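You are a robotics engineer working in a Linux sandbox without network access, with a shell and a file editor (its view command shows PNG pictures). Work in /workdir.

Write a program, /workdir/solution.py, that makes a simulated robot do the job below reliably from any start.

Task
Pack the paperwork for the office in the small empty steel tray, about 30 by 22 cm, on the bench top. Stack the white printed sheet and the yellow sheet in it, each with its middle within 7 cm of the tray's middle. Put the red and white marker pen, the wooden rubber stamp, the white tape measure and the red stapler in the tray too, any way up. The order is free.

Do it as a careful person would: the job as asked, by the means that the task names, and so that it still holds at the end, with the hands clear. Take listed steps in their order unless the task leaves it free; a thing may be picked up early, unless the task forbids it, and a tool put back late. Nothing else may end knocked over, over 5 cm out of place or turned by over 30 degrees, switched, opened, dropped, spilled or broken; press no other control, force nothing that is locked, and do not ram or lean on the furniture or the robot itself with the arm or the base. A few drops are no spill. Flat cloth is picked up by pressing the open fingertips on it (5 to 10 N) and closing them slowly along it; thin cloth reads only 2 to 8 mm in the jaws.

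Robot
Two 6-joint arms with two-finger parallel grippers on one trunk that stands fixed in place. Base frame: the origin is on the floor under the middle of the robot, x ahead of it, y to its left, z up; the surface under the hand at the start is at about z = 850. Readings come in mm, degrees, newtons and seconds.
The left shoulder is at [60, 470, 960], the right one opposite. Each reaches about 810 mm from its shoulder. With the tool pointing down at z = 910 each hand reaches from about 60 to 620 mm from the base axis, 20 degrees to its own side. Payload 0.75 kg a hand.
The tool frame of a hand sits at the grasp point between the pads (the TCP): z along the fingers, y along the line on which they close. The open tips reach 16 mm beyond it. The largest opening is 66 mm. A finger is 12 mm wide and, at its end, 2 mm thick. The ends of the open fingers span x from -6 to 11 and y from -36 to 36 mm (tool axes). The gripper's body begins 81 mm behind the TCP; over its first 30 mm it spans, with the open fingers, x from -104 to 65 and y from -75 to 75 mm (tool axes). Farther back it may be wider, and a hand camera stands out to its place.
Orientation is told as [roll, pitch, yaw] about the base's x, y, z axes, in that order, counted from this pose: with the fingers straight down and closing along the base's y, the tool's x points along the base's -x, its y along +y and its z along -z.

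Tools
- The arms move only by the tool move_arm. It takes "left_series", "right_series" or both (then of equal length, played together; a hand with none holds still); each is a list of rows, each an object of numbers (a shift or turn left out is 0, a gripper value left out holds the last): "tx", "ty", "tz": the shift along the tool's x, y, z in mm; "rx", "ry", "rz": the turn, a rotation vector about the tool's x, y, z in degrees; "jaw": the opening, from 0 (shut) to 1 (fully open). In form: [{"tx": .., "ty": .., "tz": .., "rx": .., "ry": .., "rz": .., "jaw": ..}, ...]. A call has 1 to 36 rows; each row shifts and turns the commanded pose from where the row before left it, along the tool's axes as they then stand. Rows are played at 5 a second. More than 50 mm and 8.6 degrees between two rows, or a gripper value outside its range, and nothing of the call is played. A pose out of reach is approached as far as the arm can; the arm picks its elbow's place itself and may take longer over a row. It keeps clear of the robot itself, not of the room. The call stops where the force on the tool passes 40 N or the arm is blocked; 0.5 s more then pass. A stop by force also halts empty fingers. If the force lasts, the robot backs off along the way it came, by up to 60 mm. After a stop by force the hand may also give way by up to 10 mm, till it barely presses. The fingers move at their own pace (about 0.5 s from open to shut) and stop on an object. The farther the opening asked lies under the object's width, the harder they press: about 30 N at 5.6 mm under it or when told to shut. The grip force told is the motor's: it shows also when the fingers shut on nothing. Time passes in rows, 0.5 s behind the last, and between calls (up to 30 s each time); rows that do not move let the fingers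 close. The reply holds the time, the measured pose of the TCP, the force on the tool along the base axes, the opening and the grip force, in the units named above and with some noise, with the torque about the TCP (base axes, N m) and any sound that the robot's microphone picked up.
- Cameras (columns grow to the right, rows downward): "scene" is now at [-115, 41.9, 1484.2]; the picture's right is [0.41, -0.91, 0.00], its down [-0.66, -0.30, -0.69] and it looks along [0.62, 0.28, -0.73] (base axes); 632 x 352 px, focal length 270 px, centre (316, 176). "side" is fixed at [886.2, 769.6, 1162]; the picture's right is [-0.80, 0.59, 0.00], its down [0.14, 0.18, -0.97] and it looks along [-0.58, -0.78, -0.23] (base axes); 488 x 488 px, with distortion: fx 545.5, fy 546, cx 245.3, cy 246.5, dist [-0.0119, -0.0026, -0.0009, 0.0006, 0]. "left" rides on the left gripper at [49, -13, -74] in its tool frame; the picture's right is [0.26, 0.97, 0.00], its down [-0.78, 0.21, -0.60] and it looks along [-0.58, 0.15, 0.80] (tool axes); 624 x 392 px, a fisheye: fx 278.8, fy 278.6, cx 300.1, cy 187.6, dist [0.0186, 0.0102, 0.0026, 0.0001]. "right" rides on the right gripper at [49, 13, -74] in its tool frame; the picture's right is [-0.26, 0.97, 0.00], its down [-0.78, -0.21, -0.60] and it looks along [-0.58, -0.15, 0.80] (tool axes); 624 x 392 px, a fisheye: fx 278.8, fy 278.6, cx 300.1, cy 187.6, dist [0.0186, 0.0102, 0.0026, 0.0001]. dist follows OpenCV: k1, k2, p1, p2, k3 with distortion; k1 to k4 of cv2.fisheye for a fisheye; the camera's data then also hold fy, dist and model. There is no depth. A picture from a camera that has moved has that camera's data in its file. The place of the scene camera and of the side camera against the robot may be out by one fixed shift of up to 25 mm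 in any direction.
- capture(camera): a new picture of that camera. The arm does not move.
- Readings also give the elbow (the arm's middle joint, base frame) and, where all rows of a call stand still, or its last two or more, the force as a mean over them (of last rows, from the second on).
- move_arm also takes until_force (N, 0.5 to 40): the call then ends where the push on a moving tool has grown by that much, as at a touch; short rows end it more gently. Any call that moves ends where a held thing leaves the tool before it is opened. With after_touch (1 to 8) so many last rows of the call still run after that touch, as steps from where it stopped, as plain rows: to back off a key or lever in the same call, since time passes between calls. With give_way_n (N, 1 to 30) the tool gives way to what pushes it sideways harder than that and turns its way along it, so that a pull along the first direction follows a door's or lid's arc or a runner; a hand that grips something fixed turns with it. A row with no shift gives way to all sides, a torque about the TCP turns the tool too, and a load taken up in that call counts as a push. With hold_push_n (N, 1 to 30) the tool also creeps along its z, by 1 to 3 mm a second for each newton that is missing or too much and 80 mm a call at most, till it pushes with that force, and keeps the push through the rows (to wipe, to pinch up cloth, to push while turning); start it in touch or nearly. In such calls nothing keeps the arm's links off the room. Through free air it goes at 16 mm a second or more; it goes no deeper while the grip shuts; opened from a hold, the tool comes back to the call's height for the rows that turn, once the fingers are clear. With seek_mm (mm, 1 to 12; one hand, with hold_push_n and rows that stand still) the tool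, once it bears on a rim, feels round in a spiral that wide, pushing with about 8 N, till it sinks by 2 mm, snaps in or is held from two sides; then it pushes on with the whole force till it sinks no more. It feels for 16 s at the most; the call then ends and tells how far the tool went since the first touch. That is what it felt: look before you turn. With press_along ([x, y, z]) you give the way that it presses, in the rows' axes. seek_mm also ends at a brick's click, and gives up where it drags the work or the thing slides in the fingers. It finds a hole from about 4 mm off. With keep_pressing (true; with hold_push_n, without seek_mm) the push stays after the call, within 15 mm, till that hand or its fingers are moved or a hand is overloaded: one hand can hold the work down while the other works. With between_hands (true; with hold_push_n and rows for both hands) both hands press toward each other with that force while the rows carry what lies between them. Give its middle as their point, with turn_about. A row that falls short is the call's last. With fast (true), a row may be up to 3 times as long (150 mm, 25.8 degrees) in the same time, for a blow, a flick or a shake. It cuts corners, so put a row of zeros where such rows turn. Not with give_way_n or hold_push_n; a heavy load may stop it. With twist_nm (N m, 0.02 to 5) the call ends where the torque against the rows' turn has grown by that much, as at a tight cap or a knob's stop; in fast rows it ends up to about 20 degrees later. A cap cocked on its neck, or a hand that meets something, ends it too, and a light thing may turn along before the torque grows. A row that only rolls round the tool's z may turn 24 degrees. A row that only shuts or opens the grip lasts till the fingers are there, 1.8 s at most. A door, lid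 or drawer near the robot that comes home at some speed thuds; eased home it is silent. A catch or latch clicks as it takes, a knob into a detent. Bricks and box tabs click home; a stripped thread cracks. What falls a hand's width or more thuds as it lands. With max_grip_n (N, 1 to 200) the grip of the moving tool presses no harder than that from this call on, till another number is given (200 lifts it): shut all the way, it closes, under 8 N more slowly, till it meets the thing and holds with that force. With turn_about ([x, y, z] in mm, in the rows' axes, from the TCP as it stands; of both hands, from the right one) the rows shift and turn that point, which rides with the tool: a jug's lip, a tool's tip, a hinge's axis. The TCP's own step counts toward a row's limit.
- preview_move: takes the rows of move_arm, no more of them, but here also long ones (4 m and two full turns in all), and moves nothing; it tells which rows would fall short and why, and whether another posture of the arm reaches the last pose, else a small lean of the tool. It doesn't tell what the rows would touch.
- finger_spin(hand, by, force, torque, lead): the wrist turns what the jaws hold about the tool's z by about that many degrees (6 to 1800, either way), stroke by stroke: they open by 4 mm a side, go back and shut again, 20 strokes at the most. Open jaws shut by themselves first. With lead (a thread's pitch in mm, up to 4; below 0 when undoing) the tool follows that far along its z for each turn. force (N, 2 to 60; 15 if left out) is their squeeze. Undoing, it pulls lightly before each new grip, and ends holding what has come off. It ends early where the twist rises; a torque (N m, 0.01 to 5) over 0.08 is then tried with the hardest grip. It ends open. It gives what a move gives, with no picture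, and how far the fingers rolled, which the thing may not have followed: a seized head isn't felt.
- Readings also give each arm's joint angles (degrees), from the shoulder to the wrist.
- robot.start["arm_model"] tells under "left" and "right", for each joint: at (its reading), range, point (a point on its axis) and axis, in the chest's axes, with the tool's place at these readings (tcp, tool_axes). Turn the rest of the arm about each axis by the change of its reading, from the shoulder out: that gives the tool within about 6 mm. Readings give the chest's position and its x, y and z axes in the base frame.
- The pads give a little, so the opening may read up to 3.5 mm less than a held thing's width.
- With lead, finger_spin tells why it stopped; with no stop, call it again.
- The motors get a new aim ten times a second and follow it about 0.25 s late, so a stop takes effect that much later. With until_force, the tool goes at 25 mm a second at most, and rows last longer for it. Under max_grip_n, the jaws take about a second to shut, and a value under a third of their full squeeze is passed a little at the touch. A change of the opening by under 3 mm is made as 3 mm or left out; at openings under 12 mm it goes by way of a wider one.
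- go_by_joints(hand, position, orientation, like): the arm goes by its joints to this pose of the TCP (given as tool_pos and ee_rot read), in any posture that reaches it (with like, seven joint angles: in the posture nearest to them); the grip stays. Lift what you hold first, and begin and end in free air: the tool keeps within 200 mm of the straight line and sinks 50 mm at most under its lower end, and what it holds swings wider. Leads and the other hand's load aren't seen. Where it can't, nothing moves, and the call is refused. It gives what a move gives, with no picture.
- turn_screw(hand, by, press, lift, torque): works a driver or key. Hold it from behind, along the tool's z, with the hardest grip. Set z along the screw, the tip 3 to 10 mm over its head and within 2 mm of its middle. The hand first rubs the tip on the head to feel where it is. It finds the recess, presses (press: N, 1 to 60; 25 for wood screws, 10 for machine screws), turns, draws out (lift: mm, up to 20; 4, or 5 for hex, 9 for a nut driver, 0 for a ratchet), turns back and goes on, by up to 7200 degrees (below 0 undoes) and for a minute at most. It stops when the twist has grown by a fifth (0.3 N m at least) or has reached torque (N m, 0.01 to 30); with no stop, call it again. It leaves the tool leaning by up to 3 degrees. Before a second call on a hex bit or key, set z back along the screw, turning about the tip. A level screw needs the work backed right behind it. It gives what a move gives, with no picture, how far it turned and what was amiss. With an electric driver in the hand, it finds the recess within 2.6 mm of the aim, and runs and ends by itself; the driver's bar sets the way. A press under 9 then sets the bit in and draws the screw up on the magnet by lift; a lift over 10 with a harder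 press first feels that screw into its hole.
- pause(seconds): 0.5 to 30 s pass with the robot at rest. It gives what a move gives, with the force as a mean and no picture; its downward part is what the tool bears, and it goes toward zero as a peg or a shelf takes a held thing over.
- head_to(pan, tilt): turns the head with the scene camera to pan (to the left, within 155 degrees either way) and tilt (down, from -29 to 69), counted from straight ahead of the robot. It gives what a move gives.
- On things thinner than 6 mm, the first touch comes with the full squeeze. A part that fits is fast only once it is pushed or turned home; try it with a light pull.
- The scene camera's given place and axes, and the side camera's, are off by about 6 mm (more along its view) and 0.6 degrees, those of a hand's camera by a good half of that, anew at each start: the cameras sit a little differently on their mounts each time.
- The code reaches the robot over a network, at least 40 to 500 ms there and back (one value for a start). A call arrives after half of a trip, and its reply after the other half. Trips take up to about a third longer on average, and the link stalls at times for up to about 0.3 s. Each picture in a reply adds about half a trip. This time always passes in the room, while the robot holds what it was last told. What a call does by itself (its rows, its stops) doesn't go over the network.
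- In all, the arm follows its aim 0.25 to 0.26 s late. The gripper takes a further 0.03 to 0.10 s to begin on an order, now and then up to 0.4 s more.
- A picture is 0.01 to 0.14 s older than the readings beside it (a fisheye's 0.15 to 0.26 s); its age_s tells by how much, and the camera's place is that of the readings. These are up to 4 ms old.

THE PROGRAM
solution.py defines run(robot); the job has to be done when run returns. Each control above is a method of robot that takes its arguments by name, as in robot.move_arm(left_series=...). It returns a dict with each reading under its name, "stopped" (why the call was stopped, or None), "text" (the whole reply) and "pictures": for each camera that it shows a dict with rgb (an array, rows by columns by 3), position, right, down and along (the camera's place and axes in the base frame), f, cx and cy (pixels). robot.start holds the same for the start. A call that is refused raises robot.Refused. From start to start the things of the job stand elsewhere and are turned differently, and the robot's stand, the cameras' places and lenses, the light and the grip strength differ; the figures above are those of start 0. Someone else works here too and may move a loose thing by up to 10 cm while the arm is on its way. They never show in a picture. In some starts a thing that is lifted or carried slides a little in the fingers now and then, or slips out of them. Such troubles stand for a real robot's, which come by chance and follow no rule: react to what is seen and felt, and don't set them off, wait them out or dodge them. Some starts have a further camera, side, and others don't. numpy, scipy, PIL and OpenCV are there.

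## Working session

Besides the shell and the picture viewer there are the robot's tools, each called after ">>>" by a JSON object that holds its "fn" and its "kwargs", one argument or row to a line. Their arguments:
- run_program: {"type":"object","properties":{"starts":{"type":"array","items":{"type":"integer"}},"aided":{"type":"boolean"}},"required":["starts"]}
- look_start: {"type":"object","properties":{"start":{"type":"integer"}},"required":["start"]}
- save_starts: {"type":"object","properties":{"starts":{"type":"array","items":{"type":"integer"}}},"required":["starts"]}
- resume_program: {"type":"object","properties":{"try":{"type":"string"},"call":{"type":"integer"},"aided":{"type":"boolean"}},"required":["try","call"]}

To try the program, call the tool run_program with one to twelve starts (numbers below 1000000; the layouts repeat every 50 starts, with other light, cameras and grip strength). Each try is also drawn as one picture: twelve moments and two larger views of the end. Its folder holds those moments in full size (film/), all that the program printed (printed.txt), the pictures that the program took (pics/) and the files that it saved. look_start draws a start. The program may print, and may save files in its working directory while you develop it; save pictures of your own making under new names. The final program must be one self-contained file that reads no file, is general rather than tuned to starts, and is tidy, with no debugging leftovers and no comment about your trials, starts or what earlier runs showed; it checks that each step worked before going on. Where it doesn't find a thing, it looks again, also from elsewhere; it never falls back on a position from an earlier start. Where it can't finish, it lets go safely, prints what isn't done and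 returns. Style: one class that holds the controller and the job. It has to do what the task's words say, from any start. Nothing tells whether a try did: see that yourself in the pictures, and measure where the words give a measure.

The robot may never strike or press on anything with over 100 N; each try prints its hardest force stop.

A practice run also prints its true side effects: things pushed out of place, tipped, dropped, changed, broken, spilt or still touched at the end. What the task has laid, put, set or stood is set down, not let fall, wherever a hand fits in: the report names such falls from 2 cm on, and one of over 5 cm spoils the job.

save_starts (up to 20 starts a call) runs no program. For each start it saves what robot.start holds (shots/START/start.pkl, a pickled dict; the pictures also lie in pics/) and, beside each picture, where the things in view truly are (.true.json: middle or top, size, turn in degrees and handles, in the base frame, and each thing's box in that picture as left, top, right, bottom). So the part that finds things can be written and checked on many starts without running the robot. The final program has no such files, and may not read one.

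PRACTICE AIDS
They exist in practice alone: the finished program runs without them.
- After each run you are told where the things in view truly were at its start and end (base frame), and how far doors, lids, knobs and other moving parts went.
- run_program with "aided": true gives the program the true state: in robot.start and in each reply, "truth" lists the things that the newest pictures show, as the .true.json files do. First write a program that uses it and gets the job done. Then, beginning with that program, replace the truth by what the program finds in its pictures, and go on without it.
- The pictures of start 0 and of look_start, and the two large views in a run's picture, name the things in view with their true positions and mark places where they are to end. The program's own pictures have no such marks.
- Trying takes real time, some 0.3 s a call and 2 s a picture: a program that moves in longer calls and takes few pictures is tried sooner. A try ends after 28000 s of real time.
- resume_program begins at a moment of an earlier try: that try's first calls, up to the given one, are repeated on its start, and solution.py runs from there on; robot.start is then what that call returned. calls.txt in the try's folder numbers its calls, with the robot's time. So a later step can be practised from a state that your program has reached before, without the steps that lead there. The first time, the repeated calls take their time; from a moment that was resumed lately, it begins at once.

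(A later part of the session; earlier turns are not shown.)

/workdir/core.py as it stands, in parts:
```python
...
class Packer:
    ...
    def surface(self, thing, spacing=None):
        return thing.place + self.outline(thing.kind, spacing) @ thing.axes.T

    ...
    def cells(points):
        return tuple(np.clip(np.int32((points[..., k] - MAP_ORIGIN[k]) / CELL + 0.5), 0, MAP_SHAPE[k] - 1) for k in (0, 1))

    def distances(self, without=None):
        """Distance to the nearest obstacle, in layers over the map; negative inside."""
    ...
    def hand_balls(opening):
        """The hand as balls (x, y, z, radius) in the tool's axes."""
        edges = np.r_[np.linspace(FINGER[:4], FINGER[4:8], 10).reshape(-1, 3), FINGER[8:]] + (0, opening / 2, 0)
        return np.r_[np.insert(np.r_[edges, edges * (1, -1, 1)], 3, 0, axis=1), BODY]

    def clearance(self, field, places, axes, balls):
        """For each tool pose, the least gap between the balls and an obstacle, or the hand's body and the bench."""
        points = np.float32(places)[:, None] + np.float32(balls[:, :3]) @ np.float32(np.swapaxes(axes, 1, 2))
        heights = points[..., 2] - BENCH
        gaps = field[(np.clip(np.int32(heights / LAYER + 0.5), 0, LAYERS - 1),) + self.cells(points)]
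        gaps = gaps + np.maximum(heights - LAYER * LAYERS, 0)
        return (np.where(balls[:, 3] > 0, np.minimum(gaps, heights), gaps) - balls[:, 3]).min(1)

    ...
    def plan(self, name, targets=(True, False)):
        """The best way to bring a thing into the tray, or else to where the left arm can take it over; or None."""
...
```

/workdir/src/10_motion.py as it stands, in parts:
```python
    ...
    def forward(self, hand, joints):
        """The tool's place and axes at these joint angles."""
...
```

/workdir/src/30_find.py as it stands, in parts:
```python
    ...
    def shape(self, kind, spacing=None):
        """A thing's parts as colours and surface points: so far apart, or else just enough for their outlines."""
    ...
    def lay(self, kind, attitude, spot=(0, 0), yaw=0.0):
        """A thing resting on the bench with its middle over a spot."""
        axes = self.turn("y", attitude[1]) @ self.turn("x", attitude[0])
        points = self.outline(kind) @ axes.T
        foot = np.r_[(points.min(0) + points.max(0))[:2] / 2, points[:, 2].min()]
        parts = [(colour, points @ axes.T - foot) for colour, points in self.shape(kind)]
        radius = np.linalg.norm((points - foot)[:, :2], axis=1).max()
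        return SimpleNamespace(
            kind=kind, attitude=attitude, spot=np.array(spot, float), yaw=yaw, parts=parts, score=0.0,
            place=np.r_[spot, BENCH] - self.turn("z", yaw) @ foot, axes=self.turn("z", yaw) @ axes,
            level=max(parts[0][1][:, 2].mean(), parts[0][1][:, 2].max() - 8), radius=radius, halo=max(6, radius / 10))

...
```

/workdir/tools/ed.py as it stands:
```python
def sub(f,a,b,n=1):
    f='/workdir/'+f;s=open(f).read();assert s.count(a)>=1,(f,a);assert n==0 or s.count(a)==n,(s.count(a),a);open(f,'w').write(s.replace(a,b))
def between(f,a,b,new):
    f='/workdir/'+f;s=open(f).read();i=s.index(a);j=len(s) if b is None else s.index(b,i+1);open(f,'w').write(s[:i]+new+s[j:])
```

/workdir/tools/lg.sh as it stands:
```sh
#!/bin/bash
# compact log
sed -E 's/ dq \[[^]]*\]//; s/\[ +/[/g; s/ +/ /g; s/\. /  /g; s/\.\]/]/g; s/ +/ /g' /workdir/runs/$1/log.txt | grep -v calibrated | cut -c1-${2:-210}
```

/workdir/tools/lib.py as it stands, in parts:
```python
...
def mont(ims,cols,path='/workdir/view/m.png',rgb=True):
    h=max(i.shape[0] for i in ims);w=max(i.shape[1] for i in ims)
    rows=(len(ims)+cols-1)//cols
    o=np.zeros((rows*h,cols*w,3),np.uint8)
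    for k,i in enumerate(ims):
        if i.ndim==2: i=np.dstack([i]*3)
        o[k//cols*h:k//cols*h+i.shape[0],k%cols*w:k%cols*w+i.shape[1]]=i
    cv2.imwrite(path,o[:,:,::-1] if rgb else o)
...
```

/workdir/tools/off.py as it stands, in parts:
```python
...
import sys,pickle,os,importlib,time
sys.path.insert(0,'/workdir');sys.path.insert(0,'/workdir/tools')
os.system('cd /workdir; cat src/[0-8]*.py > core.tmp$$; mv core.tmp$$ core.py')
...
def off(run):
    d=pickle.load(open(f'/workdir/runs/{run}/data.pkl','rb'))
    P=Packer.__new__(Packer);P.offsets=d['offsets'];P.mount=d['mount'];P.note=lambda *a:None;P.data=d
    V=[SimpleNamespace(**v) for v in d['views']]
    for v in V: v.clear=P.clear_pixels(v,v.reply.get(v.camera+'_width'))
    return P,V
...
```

View /workdir/runs/008_start4/film.png

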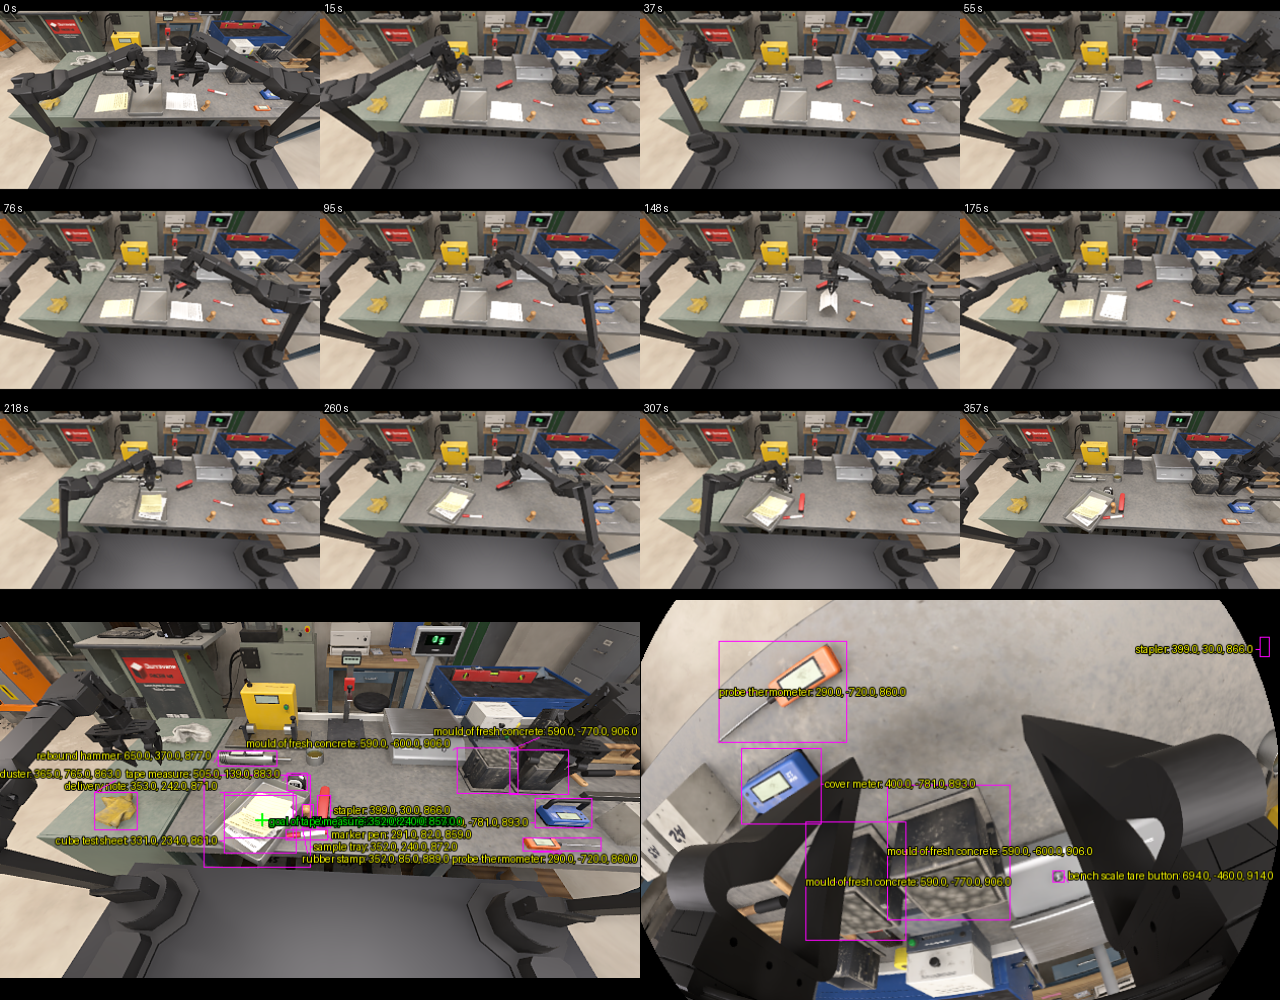

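```bash
cd /workdir && cat >> tools/off.py <<'E'
def runworld(r):
    P,V=off(r);w=P.data['world'];P.things,P.front,P.ground=dict(w['things']),w['front'],w['ground'];return P,V
E
python3 -c "
import sys; sys.path.insert(0,'tools')
from off import *
P,V=runworld('008_start4')
f=P.distances('marker')
i,j=P.cells(np.array([[320,y] for y in range(-50,30,6)],float))
for k in (0,4,8,9,10,12): print(k,f[k,i,j])
p=P.plan('marker');pl,ax=P.forward('right',p.route);print(pl[-9:])
load = np.insert((P.surface(P.things['marker'], 22) - p.place) @ p.axes, 3, 0, axis=1)
print(P.clearance(f,pl,ax,np.r_[P.hand_balls(35),load]))
"
```

```text
0 [38. 32. 26. 20. 14.  8.  2. -2.  4. 10. 16. 22. 28. 34.]
4 [42.9 37.7 32.8 28.3 24.4 21.5 20.1 20.  20.4 22.4 25.6 29.7 34.4 39.4]
8 [55.2 51.2 47.7 44.7 42.4 40.8 40.  40.  40.2 41.2 43.1 45.7 48.8 52.5]
9 [58.9 55.2 52.  49.2 47.1 45.7 45.  45.  45.2 46.1 47.8 50.1 53.  56.4]
10 [60.  59.4 56.4 53.9 51.9 50.6 50.  50.  50.2 51.  52.5 54.6 57.3 60. ]
12 [60. 60. 60. 60. 60. 60. 60. 60. 60. 60. 60. 60. 60. 60.]
[[332.8 -60.2 901.4]
 [326.6 -38.3 901.5]
 [320.3 -16.4 901.7]
 [314.    5.5 901.8]
 [307.8  27.4 901.9]
 [301.5  49.3 902.1]
 [296.3  67.6 902.2]
 [293.1  78.5 902.3]
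 [292.1  82.1 902.3]]
[45.  45.  45.  45.  45.  45.  45.  39.1 29.7 28.6 37.9 44.5 45.  45.  45.  41.3 35.  35.  35.1 35.  35.  35.  35.  36.4 40.5 42.7]
```

```bash
cd /workdir && python3 - <<'E'
import sys; sys.path.insert(0,'tools')
from ed import *
sub('src/30_find.py','points[:, 2].min()]','min(points[:, 2].min(), 0)]')
E
cat > tools/vw.py <<'E'
import sys; sys.path.insert(0,'/workdir/tools')
from lib import *
cols=int(sys.argv[1]);sc=float(sys.argv[2]);ims=[]
for a in sys.argv[3:]:
    if 'start' in a: V=pickle.load(open(f'/workdir/runs/{a}/data.pkl','rb'))['views'];r=a;continue
    lo,_,hi=a.partition('-')
    for i in range(int(lo),int(hi or lo)+1):
        im=V[i]['rgb'];f=sc*392/max(im.shape[0],392);im=cv2.resize(im,None,fx=f,fy=f,interpolation=cv2.INTER_AREA if f<1 else cv2.INTER_CUBIC);cv2.putText(im,f'{r[9:]}:{i}',(3,14),0,0.5,(0,255,0),1);ims.append(im)
mont(ims,cols)
E
tools/lg.sh 008_start5 170| sed -n 8,36p | grep -v -E "lifted|carried"; tools/lg.sh 008_start1 170| sed -n 8,36p | grep -E "PLAN|confirm|down|!!"; python3 tools/vw.py 5 0.55 008_start4 29-32 34 35-38 40 008_start5 32-35 37 38-41 43; tools/lg.sh 008_start5 230 | grep -A14 "PLAN tape" | head -32
```

```text
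[61 108s v28] PLAN white sheet left [-40 0 0] 4.91 6.05 True [443 151] 278.44
[64 148s v29] confirm white sheet [412 -90] yaw 84 att 0 score 0.90 | truth d [2 0] z 850.0 yaw None tilt None open 1.0 top 851.0 shift [2 0]
[67 155s v29] at grasp left at [411.5 -74 869.4] err [-0.6 0.9 1 ] [0.2 0.2 -0.2] F [-4.9, 8.2, 6.3] w 36.0 0.1
[68 157s v29] pressed left at [411.1 -74.6 870.2] err [1.8 -6.4 27.3] [-2.2 -1.7 -0.1] F [-8.1, 16.7, 15.0] w 36.0 0.2
[69 160s v29] pinch left at [412.1 -74.5 869.4] err [2.7 -6.2 26.5] [-1.8 -2.1 -0.4] F [4.2, -13.0, 17.6] w 1.5 17.5
[70 161s v29] pinch left at [412.5 -74.3 869.4] err [2.1 -3.8 18.2] [-1 -1.5 -0.4] F [0.6, -2.4, 5.4] w 1.5 17.3
[71 163s v29] pinch left at [412.6 -75.8 873.2] err [1.4 -3.1 13.5] [-1 -0.7 0.1] F [-9.7, 20.6, -1.2] w 1.5 17.6
[72 164s v29] held True left at [413.1 -76.4 873.3] err [0.9 -1.5 5.2] [-0.5 -0.1 0.2] F [8.7, -21.4, -0.2] w 1.5 17.5
[80 182s v33] down True left at [457.7 152.3 872.3] err [-0.2 -0.7 0.9] [-0.1 -0.1 0.1] F [0.7, -0.2, 6.2] w 1.5 17.1
[81 183s v33] pressed left at [457.1 151.9 871.9] err [6.2 -4.6 16.8] [-1.6 -1.5 0.6] F [3.8, -2.1, 14.9] w 1.5 17.4
[85 192s v34] confirm white sheet [444 140] yaw 4 att 0 score 0.85 | truth d [0 -12] z 858.0 yaw None tilt None open 0.98 top 872.0 shift [1 -11]
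[85 192s v34] PLAN yellow sheet left [0 0 0] 0.0 0.43 True [443 151] 270.44
[87 198s v35] confirm yellow sheet [414 389] yaw 97 att 0 score 0.89 | truth d [4 -1] z 850.0 yaw None tilt None open 1.0 top 851.0 shift [0 -1]
[90 205s v35] at grasp left at [414.9 389 867.5] err [-1.6 -0.3 0.5] [0.1 -0.2 0.3] F [2.1, -0.7, 6.7] w 36.0 0.2
[91 206s v35] pressed left at [414.7 389.7 866.2] err [4.5 -1 8.3] [-0.2 -1.7 0.1] F [10.4, -0.5, 18.3] w 36.0 0.1
[92 211s v35] pinch left at [414.1 388.5 866.2] err [3.9 -2.2 8.3] [-0.2 -1.6 -0 ] F [5.1, -0.3, 16.8] w 1.5 29.3
[93 212s v35] pinch left at [412.9 388.8 865.6] err [0.7 -1.5 4.7] [-0 -0.6 -0.1] F [-4.5, 0.9, 3.1] w 1.5 29.0
[94 214s v35] pinch left at [414.2 388.5 866.4] err [-0.1 -1.3 2.6] [0.1 -0.3 -0.1] F [-2.0, -0.5, -5.3] w 1.5 28.6
[95 215s v35] held True left at [419.4 388 869.8] err [3.1 -1.3 3 ] [-0.2 -0.5 -0.1] F [-1.7, 0.2, -8.5] w 1.5 29.2
[103 232s v39] down True left at [444.2 148 871.1] err [1 -0.6 1.1] [-0.1 -0.4 -0 ] F [2.0, -2.4, 8.2] w 1.5 29.1
[104 234s v39] pressed left at [444.2 148.7 870.6] err [6.1 -4.2 16 ] [-1.5 -1.9 0.2] F [5.0, -5.0, 18.4] w 1.5 29.4
[108 242s v40] confirm yellow sheet [462 137] yaw 2 att 0 score 0.41 | truth d [22 -18] z 871.0 yaw None tilt None open 0.93 top 908.0 shift [19 -14]
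[108 242s v40] PLAN marker right [-30 0 0] 1.0 2.96 True [344.75 138.91] 421.41
[111 252s v41] confirm marker [579 -308] yaw 12 att 0 score 0.83 | truth d [-2 0] z 859.0 yaw 13.0 tilt 0 shift [0 0]
[114 257s v41] at grasp right at [578 -308.8 870.2] err [-0.7 -0.7 -0.6] [-0.3 0.5 0.2] F [2.2, -0.1, 5.8] w 47.0 0.1
[61 85s v28] PLAN white sheet left [10 0 0] 0.29 0.77 True [388 198] 85.99
[64 126s v29] confirm white sheet [353 -44] yaw 85 att 0 score 0.88 | truth d [-7 -4] z 850.0 yaw None tilt None open 1.0 top 851.0 shift [-1 0]
[80 152s v33] down True left at [387.9 194.6 871.5] err [0.4 -0.1 1.3] [-0.1 -0.4 0.2] F [2.9, -2.4, 8.2] w 1.4 19.1
[85 159s v34] confirm white sheet [378 202] yaw 174 att 0 score 0.54 | truth d [-11 -4] z 857.0 yaw None tilt None open 0.91 top 877.0 shift [-10 4]
[85 159s v34] PLAN yellow sheet left [0 0 0] 0.0 0.39 True [388 198] 269.99
[87 164s v35] confirm yellow sheet [356 438] yaw 97 att 0 score 0.87 | truth d [-4 -2] z 850.0 yaw None tilt None open 1.0 top 851.0 shift [0 0]
[103 196s v39] down True left at [388.9 195.5 871.5] err [0.6 -0 1.5] [-0.2 -0.2 -0.2] F [2.3, -2.8, 8.6] w 1.4 33.0
[108 204s v40] confirm yellow sheet [390 193] yaw 4 att 0 score 0.46 | truth d [2 -11] z 861.0 yaw None tilt None open 0.91 top 878.0 shift [2 -5]
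[108 204s v40] PLAN marker right [30 0 0] 1.02 3.66 True [275.48 172.19] 44.72
[111 214s v41] confirm marker [409 -236] yaw 224 att 0 score 0.80 | truth d [-7 -6] z 859.0 yaw -136.0 tilt 0 shift [-1 -2]
[147 316s v52] PLAN tape measure left [-55 -8 -20] 11.49 13.14 True [528.35 219.35] 345.38
[150 330s v53] confirm tape measure [753 215] yaw 25 att 0 score 0.63 | truth d [4 -2] z 883.0 yaw 28.0 tilt 1 shift [2 2]
[153 335s v53] at grasp left at [749.8 217.2 907.4] err [-0.4 1.5 -1.5] [0.2 0.3 0.2] F [-5.7, 3.7, 4.7] w 65.8 0.1
[155 340s v53] held True left at [749.6 215.6 905.2] err [-0.6 -0.1 -3.6] [0.3 0.2 -0.2] F [-11.0, 5.9, 4.6] w 33.2 28.5
[157 342s v54] lifted True left at [745.8 222.5 920.7] err [-1.5 2.7 -33.1] [1.5 2.4 0.1] F [12.4, -3.5, -14.1] w 33.0 27.8
 !! call 159 move_arm {'stopped': 'stopped in row 2 (left hand): the force on the tool passed its limit at 40 N (the readings are from after the stop); the commanded pose is now the measured one'}
[159 344s v55] carried False left at [743.3 221.8 921.3] err [0 0 0] [0 0 0] F [-28.7, 14.9, -1.8] w 33.0 27.6
[170 367s v60] spot tape measure [750 222] yaw 2 att 0 score 0.53 | truth d [2 -4] z 883.0 yaw 5.0 tilt 1
[170 367s v60] PLAN tape measure left [-55 0 0] 4.57 6.21 True [430.37 221.26] 357.38
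[172 380s v61] confirm tape measure [752 222] yaw 6 att 0 score 0.69 | truth d [4 -4] z 883.0 yaw 5.0 tilt 1 shift [2 0]
[175 386s v61] at grasp left at [749 221.9 893.9] err [-0.3 -0.1 -4 ] [0.3 0.7 -0 ] F [-14.5, 8.2, 4.1] w 65.8 0.0
[177 389s v61] held True left at [749.6 221.1 893.2] err [0.3 -0.8 -4.7] [0 0.2 -0.2] F [10.4, -5.8, 3.4] w 31.8 27.9
 !! call 179 move_arm {'stopped': 'stopped in row 5 (left hand): the force on the tool passed its limit at 40 N (the readings are from after the stop); the commanded pose is now the measured one'}
[179 392s v62] lifted False left at [746.2 223.1 896.2] err [0 0 0] [0 0 0] F [1.4, -0.5, 1.1] w 31.5 28.3
[180 392s v63] carried False left at [746.2 223.1 896.2] err [0 0 0] [0 0 0] F [1.4, -0.5, 1.1] w 31.5 28.3
[191 415s v68] spot tape measure [746 224] yaw 1 att 0 score 0.55 | truth d [2 -4] z 883.0 yaw 4.0 tilt 1
[191 415s v68] PLAN tape measure left [-55 0 0] 4.43 5.87 True [528.35 219.35] 357.38
[193 429s v69] confirm tape measure [746 224] yaw 183 att 0 score 0.60 | truth d [2 -4] z 883.0 yaw 4.0 tilt 1 shift [0 0]
[196 435s v69] at grasp left at [742.9 225.3 905.6] err [-0.4 1.2 -3.4] [0.5 0.7 0 ] F [-22.0, 11.5, 4.2] w 65.5 0.1
[198 438s v69] held True left at [744 223.3 905.8] err [0.7 -0.8 -3.1] [0 0.1 0 ] F [-2.1, 0.2, 3.8] w 31.5 27.8
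[200 440s v70] lifted True left at [743.5 225.2 923 ] err [0.2 1 -30.9] [1.6 2.5 0.6] F [11.6, -5.5, -14.9] w 31.5 28.5
 !! call 202 move_arm {'stopped': 'stopped in row 2 (left hand): the force on the tool passed its limit at 40 N (the readings are from after the stop); the commanded pose is now the measured one'}
[202 442s v71] carried False left at [740.2 225.1 917.5] err [0 0 0] [0 0 0] F [-27.0, 13.6, -2.6] w 31.5 28.6
[213 465s v76] spot tape measure [739 229] yaw 0 att 0 score 0.55 | truth d [2 -3] z 883.0 yaw 2.0 tilt 1
[213 465s v76] PLAN tape measure left [-50 0 0] 4.5 5.79 True [528.35 219.35] 358.88
[215 479s v77] confirm tape measure [741 229] yaw 5 att 0 score 0.65 | truth d [4 -3] z 883.0 yaw 2.0 tilt 1 shift [2 0]
[218 485s v77] at grasp left at [738.7 229.5 907.4] err [-0.1 0.4 -1.7] [0.3 0.4 0.2] F [2.4, -1.7, 4.7] w 65.5 0.0
[220 489s v77] held True left at [738.3 228.8 905 ] err [-0.5 -0.3 -4.1] [0.4 0.5 -0.1] F [-19.8, 10.6, 0.6] w 32.0 28.2
[222 492s v78] lifted True left at [734.6 230.3 911.5] err [-2.2 1.1 -42.6] [1.7 3.6 0.5] F [24.9, -11.5, -14.7] w 32.0 28.3
 !! call 224 move_arm {'stopped': 'stopped in row 2 (left hand): the force on the tool passed its limit at 40 N (the readings are from after the stop); the commanded pose is now the measured one'}
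[224 494s v79] carried False left at [733.3 231 914.8] err [0 0 0] [0 0 0] F [-30.1, 14.6, -3.3] w 31.8 27.7
[235 515s v84] spot tape measure [734 234] yaw 354 att 0 score 0.58 | truth d [2 -4] z 883.0 yaw -2.0 tilt 1
```

View /workdir/view/m.png

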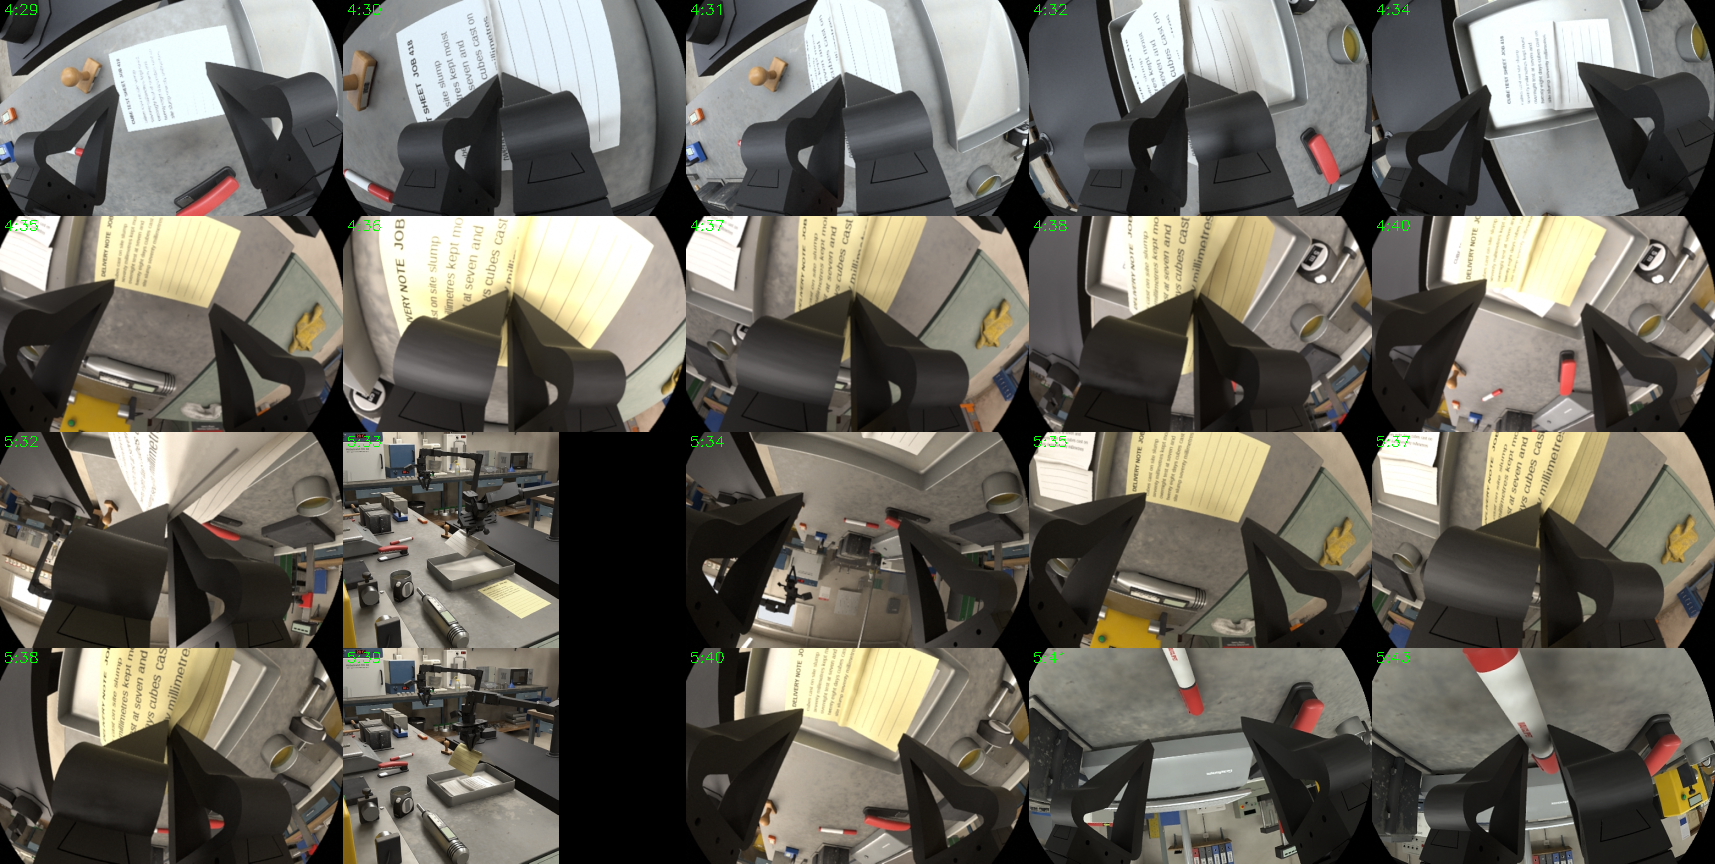

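```bash
cd /workdir && ls . src tools runs && wc -l src/* && cat src/00_head.py src/10_motion.py
```

```text
.:
core.py
pics
runs
shots
solution.py
src
start0
tools
view

runs:
002_start1
003_start11
003_start5
003_start7
004_start7
005_start1
005_start2
006_start0
006_start10
006_start11
006_start12
006_start13
006_start3
006_start4
006_start5
006_start6
006_start7
006_start8
006_start9
007_start3
008_start1
008_start4
008_start5

src:
00_head.py
10_motion.py
20_camera.py
30_find.py
40_map.py
50_plan.py
60_job.py

tools:
ba.py
base.py
build.sh
cache.py
calib.py
devtail.py
dry.py
ed.py
evalfind.py
job.py
lg.sh
lib.py
mkcache.py
mont.py
off.py
par.sh
pm.py
truth.py
vw.py
  100 src/00_head.py
  163 src/10_motion.py
  181 src/20_camera.py
  157 src/30_find.py
   84 src/40_map.py
  132 src/50_plan.py
  145 src/60_job.py
  962 total
"""Packs two sheets, a marker, a stamp, a tape measure and a stapler into the steel tray.

Lengths are in mm, angles in degrees and places in the robot's base frame, unless noted.
"""
from functools import lru_cache
from itertools import combinations, product
from types import SimpleNamespace

import cv2
import numpy as np
from scipy import ndimage
from scipy.spatial.transform import Rotation

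BENCH = 850.0
HANDS = ("left", "right")

# The arms. Joints: waist, shoulder, elbow, forearm roll, wrist pitch, wrist roll.
SIDE = {"left": -1, "right": 1}
SHOULDER = {hand: np.array([60.0, -470.0 * SIDE[hand], 960.0]) for hand in HANDS}
UPPER_ARM, FOREARM, HAND_LENGTH, ARM_BEND = 305.85, 300.0, 199.75, 11.23
JOINT_LOW = np.array([-60, -60, 22, -150, 10, -171])
JOINT_HIGH = np.array([100, 67, 165, 150, 120, 171])
JOINT_FRICTION = np.array([0.1, 0.85, 0.7, 0.1, 0.5, 0.3])
JOINT_STIFFNESS = np.array([4600.0, 4000.0])  # N mm per degree, shoulder and elbow
FULL_OPENING, FINGERTIP = 66.0, 16.0
FINGER = np.array([(x, y, z) for xs, thickness, z in (((-3, 8), 3, 16), ((-36, 29), 24, -48), ((-36, 29), 24, -58))
                   for x in xs for y in (0, thickness)], float)
PARKED = np.array([-8.0, -12.0, 96.0, 0.0, 96.0, 0.0])
SURVEY = np.array([
    [0, -12, 88, 0, 108, 0], [20, 0, 100, -20, 58, 30], [58, 5, 72, -8, 104, 10], [50, 10, 84, 22, 66, -110],
    [32, 18, 60, -18, 94, -85], [28, 32, 50, 15, 112, -10], [52, 20, 60, 18, 94, 85], [8, 12, 66, 15, 96, 95],
    [-18, 28, 48, 0, 70, 168], [-2, 38, 42, -8, 50, 165], [12, 26, 50, 12, 76, 150], [22, 38, 42, 8, 50, 160],
    [32, 26, 50, -10, 72, 168], [44, 36, 44, 10, 56, 155]], float)
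# The rest of the hand, as balls in the tool's axes: rail, camera, bracket and wrist.
BODY = np.array([(x, y, -84, 13) for x in (-14, 14) for y in range(-66, 67, 22)]
                + [(x, y, -74, 11) for x in (40, 56) for y in (-13, 13)]
                + [(x, y, z, 15) for x, z in ((-92, -103), (-68, -113), (-92, -122)) for y in (-24, 0, 24)]
                + [(0, 0, z, 40) for z in (-130, -165, -200)], float)
PAD = np.array([2.5, 0.0, 5.0])
TRAVEL_HEIGHT, HOVER, EASY_REACH = BENCH + 150, 70.0, 594.0
SHEET_HOVER, SHEET_PRESS = 155.0, 12.0

# Calibration: how far joint offsets and camera mounts are expected to be out, for hand cameras and the head's.
OFFSET_SPREAD = {True: [1, 0.3, 0.4, 4, 2, 2, 3, 3, 3, 0.3, 0.3, 0.3], False: [1] * 6 + [15, 15, 15, 0.7, 0.7, 0.7]}
SLACK_SPREAD = [0.6, 0.6, 0.6, 0.08, 0.08, 0.08]
PIXEL_SHIFT = 0.5

# The map of the bench.
CELL, MAP_ORIGIN, MAP_SHAPE = 2.0, np.array([150.0, -650.0]), (376, 651)
LAYER, LAYERS = 5.0, 30

# The things, built of parts: colour, the axes in which the part is round, its middle, its half sizes, its pitch.
TRAY_HALF, TRAY_RIM, TRAY_FLOOR = np.array([150.0, 110.0]), 45.0, 3.0
PARTS = {
    "tray": [("edge", "", (149, 0, 44), (2.5, 102, 1), 0), ("edge", "", (-149, 0, 44), (2.5, 102, 1), 0),
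             ("edge", "", (0, 109, 44), (142, 2.5, 1), 0), ("edge", "", (0, -109, 44), (142, 2.5, 1), 0)],
    "sheet": [("white", "", (0, 0, 0), (105, 74, 0), 0)],
    "stapler": [("red", "", (0, 0, 46), (68, 15.5, 8), 7), ("dark", "", (0, 0, 5), (74, 18, 5), 0)],
    "tape measure": [("dark", "xz", (0, 0, 32), (35, 15, 33), 0), ("dark", "", (0, 0, 15), (35, 15, 16), 0),
                     ("white", "xz", (0, 17, 31), (28, 1, 28), 0), ("white", "xz", (0, -17, 31), (28, 1, 28), 0),
                     ("white", "xyz", (23, 0, 59), (10, 8, 4), 40), ("dark", "", (0, -18.5, 31), (19, 0, 13), 0)],
    "stamp": [("wood", "", (0, 0, 10), (30, 15, 10), 0), ("wood", "xy", (0, 0, 36), (8, 8, 16), 0),
              ("wood", "xyz", (0, 0, 61), (15.5, 15.5, 17), 0)],
    "marker": [("red", "yz", (44, 0, 9), (23.5, 9, 9), 0), ("red", "yz", (-64, 0, 9), (3.5, 8, 8), 0),
               ("white", "yz", (-21, 0, 9), (39.5, 8, 8), 0)]}
SHEETS = ("white sheet", "yellow sheet")
ITEMS = SHEETS + ("marker", "stapler", "tape measure", "stamp")
# The ways a thing can lie, as roll and pitch.
ATTITUDES = {
    "tray": [(0, 0)], "sheet": [(0, 0)], "marker": [(0, 0)], "stamp": [(0, 0), (90, 0)],
    "stapler": [(0, 0), (90, 0), (-90, 0)], "tape measure": [(0, 0), (90, 0)]}
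GOOD_MATCH = {"tray": 0.38, "sheet": 0.7, "marker": 0.55, "stamp": 0.55, "stapler": 0.5, "tape measure": 0.45}
GUESSES = {"tray": 1, "sheet": 1, "marker": 6, "stamp": 6, "stapler": 3, "tape measure": 25}
# Where a thing can be gripped: point, the axis along which the fingers close (None for any), width, penalty.
GRIPS = {
    "sheet": [((x, y, 0), 0, 6, (x / 16) ** 2 + (y / 14) ** 2) for x in (0, -15, 15, -30, 30) for y in (0, -15, 15)],
    "marker": [((x, 0, 9), 1, 17, abs(x) / 12) for x in (0, -15, 15, -35, 35)],
    "stamp": [((0, 0, 60), None, 31, 0)],
    "stapler": [((x, 0, 41 - x / 8), 1, 33, ((x - 5) / 22) ** 2) for x in (5, -15, 25, -40, 50)]
    + [((25, 0, 26), 2, 52, 0)],
    "tape measure": [((0, 0, 42), 1, 34, 0), ((0, 0, 53), 1, 34, 1), ((-16, 0, 48), 1, 34, 2), ((16, 0, 48), 1, 34, 2)]}


class Packer:
    """The controller and the job."""

    def __init__(self, robot):
        self.robot = robot
        self.reply = robot.start
        self.offsets = {camera: np.zeros(12) for camera in HANDS + ("scene",)}
        self.aim = {hand: self.read_pose(hand) for hand in HANDS}
        self.goal = {hand: self.joints(hand) for hand in HANDS}
        self.lead = {hand: np.zeros(6) for hand in HANDS}
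        self.things, self.ground, self.front = {}, np.zeros(MAP_SHAPE), 0.0
        self.mount = {}
        for hand in HANDS:
            place, axes = self.read_pose(hand)
            picture = robot.start["pictures"][hand]
            self.mount[hand] = (axes.T @ (picture["position"] - place), axes.T @ self.picture_axes(picture))

    # ------------------------------------------------------------------ kinematics

    @staticmethod
    def turn(axis, degrees):
        """Rotation matrices about x, y or z, for one angle or an array of them."""
        angle = np.radians(degrees)
        k = "xyz".index(axis)
        i, j = (k + 1) % 3, (k + 2) % 3
        matrix = np.zeros(np.shape(angle) + (3, 3))
        matrix[..., k, k] = 1
        matrix[..., i, i] = matrix[..., j, j] = np.cos(angle)
        matrix[..., j, i] = np.sin(angle)
        matrix[..., i, j] = -np.sin(angle)
        return matrix

    @staticmethod
    def twist(vector):
        return Rotation.from_rotvec(vector, degrees=True).as_matrix()

    @staticmethod
    def untwist(matrix):
        return Rotation.from_matrix(matrix).as_rotvec(degrees=True)

    def forward(self, hand, joints):
        """The tool's place and axes at these joint angles."""
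        q, side = np.moveaxis(np.asarray(joints, float), -1, 0), SIDE[hand]
        waist = self.turn("z", side * q[0])
        upper = waist @ self.turn("y", q[1] + ARM_BEND)
        lower = waist @ self.turn("y", q[1] + q[2])
        axes = lower @ self.turn("z", side * q[3]) @ self.turn("y", q[4]) @ self.turn("z", side * q[5])
        place = SHOULDER[hand] + upper[..., 2] * UPPER_ARM + lower[..., 2] * FOREARM + axes[..., 2] * HAND_LENGTH
        return place, axes

    def inverse(self, hand, place, axes):
        """Joint angles for tool poses, and whether each pose is within reach."""
        side = SIDE[hand]
        x, y, z = np.moveaxis(place - axes[..., 2] * HAND_LENGTH - SHOULDER[hand], -1, 0)
        cosine = (x * x + y * y + z * z - UPPER_ARM ** 2 - FOREARM ** 2) / (2 * UPPER_ARM * FOREARM)
        bend = np.arccos(np.clip(cosine, -1, 1))
        lean = np.arctan2(np.hypot(x, y), z) - np.arctan2(FOREARM * np.sin(bend), UPPER_ARM + FOREARM * np.cos(bend))
        waist, lean, bend = np.degrees([np.arctan2(y, x), lean, bend])
        wrist = np.swapaxes(self.turn("z", waist) @ self.turn("y", lean + bend), -1, -2) @ axes
        joints = np.stack([
            side * waist, lean - ARM_BEND, bend + ARM_BEND,
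            side * np.degrees(np.arctan2(wrist[..., 1, 2], wrist[..., 0, 2])),
            np.degrees(np.arccos(np.clip(wrist[..., 2, 2], -1, 1))),
            side * np.degrees(np.arctan2(wrist[..., 2, 1], -wrist[..., 2, 0]))], -1)
        read = joints - self.offsets[hand][:6]
        return joints, ((read >= JOINT_LOW) & (read <= JOINT_HIGH)).all(-1)

    # ------------------------------------------------------------------ readings

    def read_pose(self, hand):
        """The tool's pose as the motors tell it."""
        turned = Rotation.from_euler("xyz", self.reply[hand + "_ee_rot"], degrees=True).as_matrix()
        return np.array(self.reply[hand + "_tool_pos"], float), turned @ self.turn("y", 180)

    def read_joints(self, hand):
        return np.delete(np.array(self.reply[hand + "_joint angles"], float), 2)

    def joints(self, hand):
        return self.read_joints(hand) + self.offsets[hand][:6]

    def pose(self, hand):
        """The tool's pose, corrected by the calibration."""
        return self.forward(hand, self.joints(hand))

    def opening(self, hand):
        return self.reply[hand + "_width"]

    # ------------------------------------------------------------------ motion

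    def play(self, hand, rows, **options):
        """Plays rows; False if the robot stopped them."""
        for first in range(0, len(rows), 36):
            self.reply = self.robot.move_arm(**{hand + "_series": rows[first:first + 36]}, **options)
            if self.reply["stopped"]:
                self.aim[hand], self.goal[hand] = self.read_pose(hand), self.joints(hand)
                self.lead[hand] = np.zeros(6)
                return False
        return True

    def aim_for(self, hand, joints):
        """The pose to command for these joint angles: ahead of each joint by what its friction holds back."""
        return self.forward(hand, joints - self.offsets[hand][:6] + self.lead[hand] * JOINT_FRICTION)

    def take_up_lag(self, hand):
        """In free air: counts from where the arm really is, so that the next move makes up for its lag."""
        self.goal[hand] = self.joints(hand)
        self.aim[hand] = self.aim_for(hand, self.goal[hand])

    def follow(self, hand, path, opening=None, **options):
        """Moves through a list of joint angles."""
        rows = []
        for joints in path:
            self.lead[hand] = np.clip(self.lead[hand] + (joints - self.goal[hand]) / 0.3, -1, 1)
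            self.goal[hand] = joints
            place, axes = self.aim_for(hand, joints)
            last_place, last_axes = self.aim[hand]
            swing = self.untwist(last_axes.T @ axes)
            parts = int(max(np.linalg.norm(place - last_place) / 49, np.linalg.norm(swing) / 8.5)) + 1
            for part in range(parts):
                shift = (last_axes @ self.twist(swing * part / parts)).T @ (place - last_place)
                rows.append(dict(zip(("tx", "ty", "tz", "rx", "ry", "rz"), (np.r_[shift, swing] / parts).tolist())))
            self.aim[hand] = place, axes
        if opening is not None:
            rows[0]["jaw"] = float(opening / FULL_OPENING)
        return self.play(hand, rows, **options)

    @staticmethod
    def ease(steps):
        """Shares of a way that takes so many steps at full speed, with a gentle start and end."""
        count = int(np.ceil(steps)) + 2
        speed = np.minimum(np.minimum(np.arange(1, count + 1), np.arange(count, 0, -1) - 0.5), 3)
        return np.cumsum(speed) / speed.sum()

    def swing_through(self, hand, stations, opening=None):
        """Moves evenly through a list of joint angles in free air."""
        corners = [self.goal[hand], *stations]
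        path = np.concatenate([np.linspace(a, b, 6) for a, b in zip(corners, corners[1:])])
        places, axes = self.forward(hand, path)
        turns = np.linalg.norm(self.untwist(np.swapaxes(axes[:-1], 1, 2) @ axes[1:]), axis=1)
        steps = np.r_[0, np.cumsum(np.maximum(np.linalg.norm(np.diff(places, axis=0), axis=1) / 40, turns / 7.8))]
        moments = self.ease(steps[-1]) * steps[-1]
        return self.follow(hand, np.array([np.interp(moments, steps, angles) for angles in path.T]).T, opening)

    def lifted(self, hand, joints):
        """These joint angles with the shoulder raised until the whole hand is at travelling height."""
        tries = joints - np.outer(np.arange(0, 40, 0.5), np.eye(6)[1])
        places, axes = self.forward(hand, tries)
        balls = self.hand_balls(FULL_OPENING)
        return tries[np.argmax((places[:, 2:] + axes[:, 2] @ balls[:, :3].T - balls[:, 3]).min(1) > TRAVEL_HEIGHT)]

    def travel(self, hand, joints, opening=None):
        """Goes up, over and down to these joint angles, with the other arm out of the way."""
        other = HANDS[hand == "left"]
        if abs(self.goal[other] - PARKED).max() > 10 and joints is not PARKED:
            self.travel(other, PARKED)
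        stations = [self.lifted(hand, station) for station in np.linspace(self.goal[hand], joints, 9)]
        return self.swing_through(hand, stations + [joints], opening)

    def line_to(self, hand, place, axes=None, step=20.0, opening=None, **options):
        """Moves the tool along a straight line, as far as it reaches."""
        start, start_axes = self.forward(hand, self.goal[hand])
        swing = np.zeros(3) if axes is None else self.untwist(start_axes.T @ axes)
        shares = self.ease(max(np.linalg.norm(place - start) / step, np.linalg.norm(swing) / 6))[:, None]
        path, reached = self.inverse(hand, start + shares * (place - start), start_axes @ self.twist(shares * swing))
        path = path[np.logical_and.accumulate(reached)]
        return len(path) > 0 and self.follow(hand, path, opening, **options) and reached.all()

    def set_opening(self, hand, opening, rows=1, **options):
        openings = np.linspace(self.opening(hand), opening, rows + 1)[1:]
        return self.play(hand, [{"jaw": float(np.clip(o / FULL_OPENING, 0, 1))} for o in openings], **options)

    def press(self, hand, force):
        """Bears down with shoulder and elbow alone, so that the wrist keeps both fingertips level."""
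        joints = self.goal[hand].copy()
        reach = np.linalg.norm((self.forward(hand, joints)[0] - SHOULDER[hand])[:2])
        levers = np.array([reach, reach - UPPER_ARM * np.sin(np.radians(joints[1] + ARM_BEND))])
        joints[1:3] += force * levers / JOINT_STIFFNESS
        self.lead[hand] *= [0, 1, 1, 0, 0, 0]
        return self.follow(hand, np.linspace(self.goal[hand], joints, 4)[1:])
```

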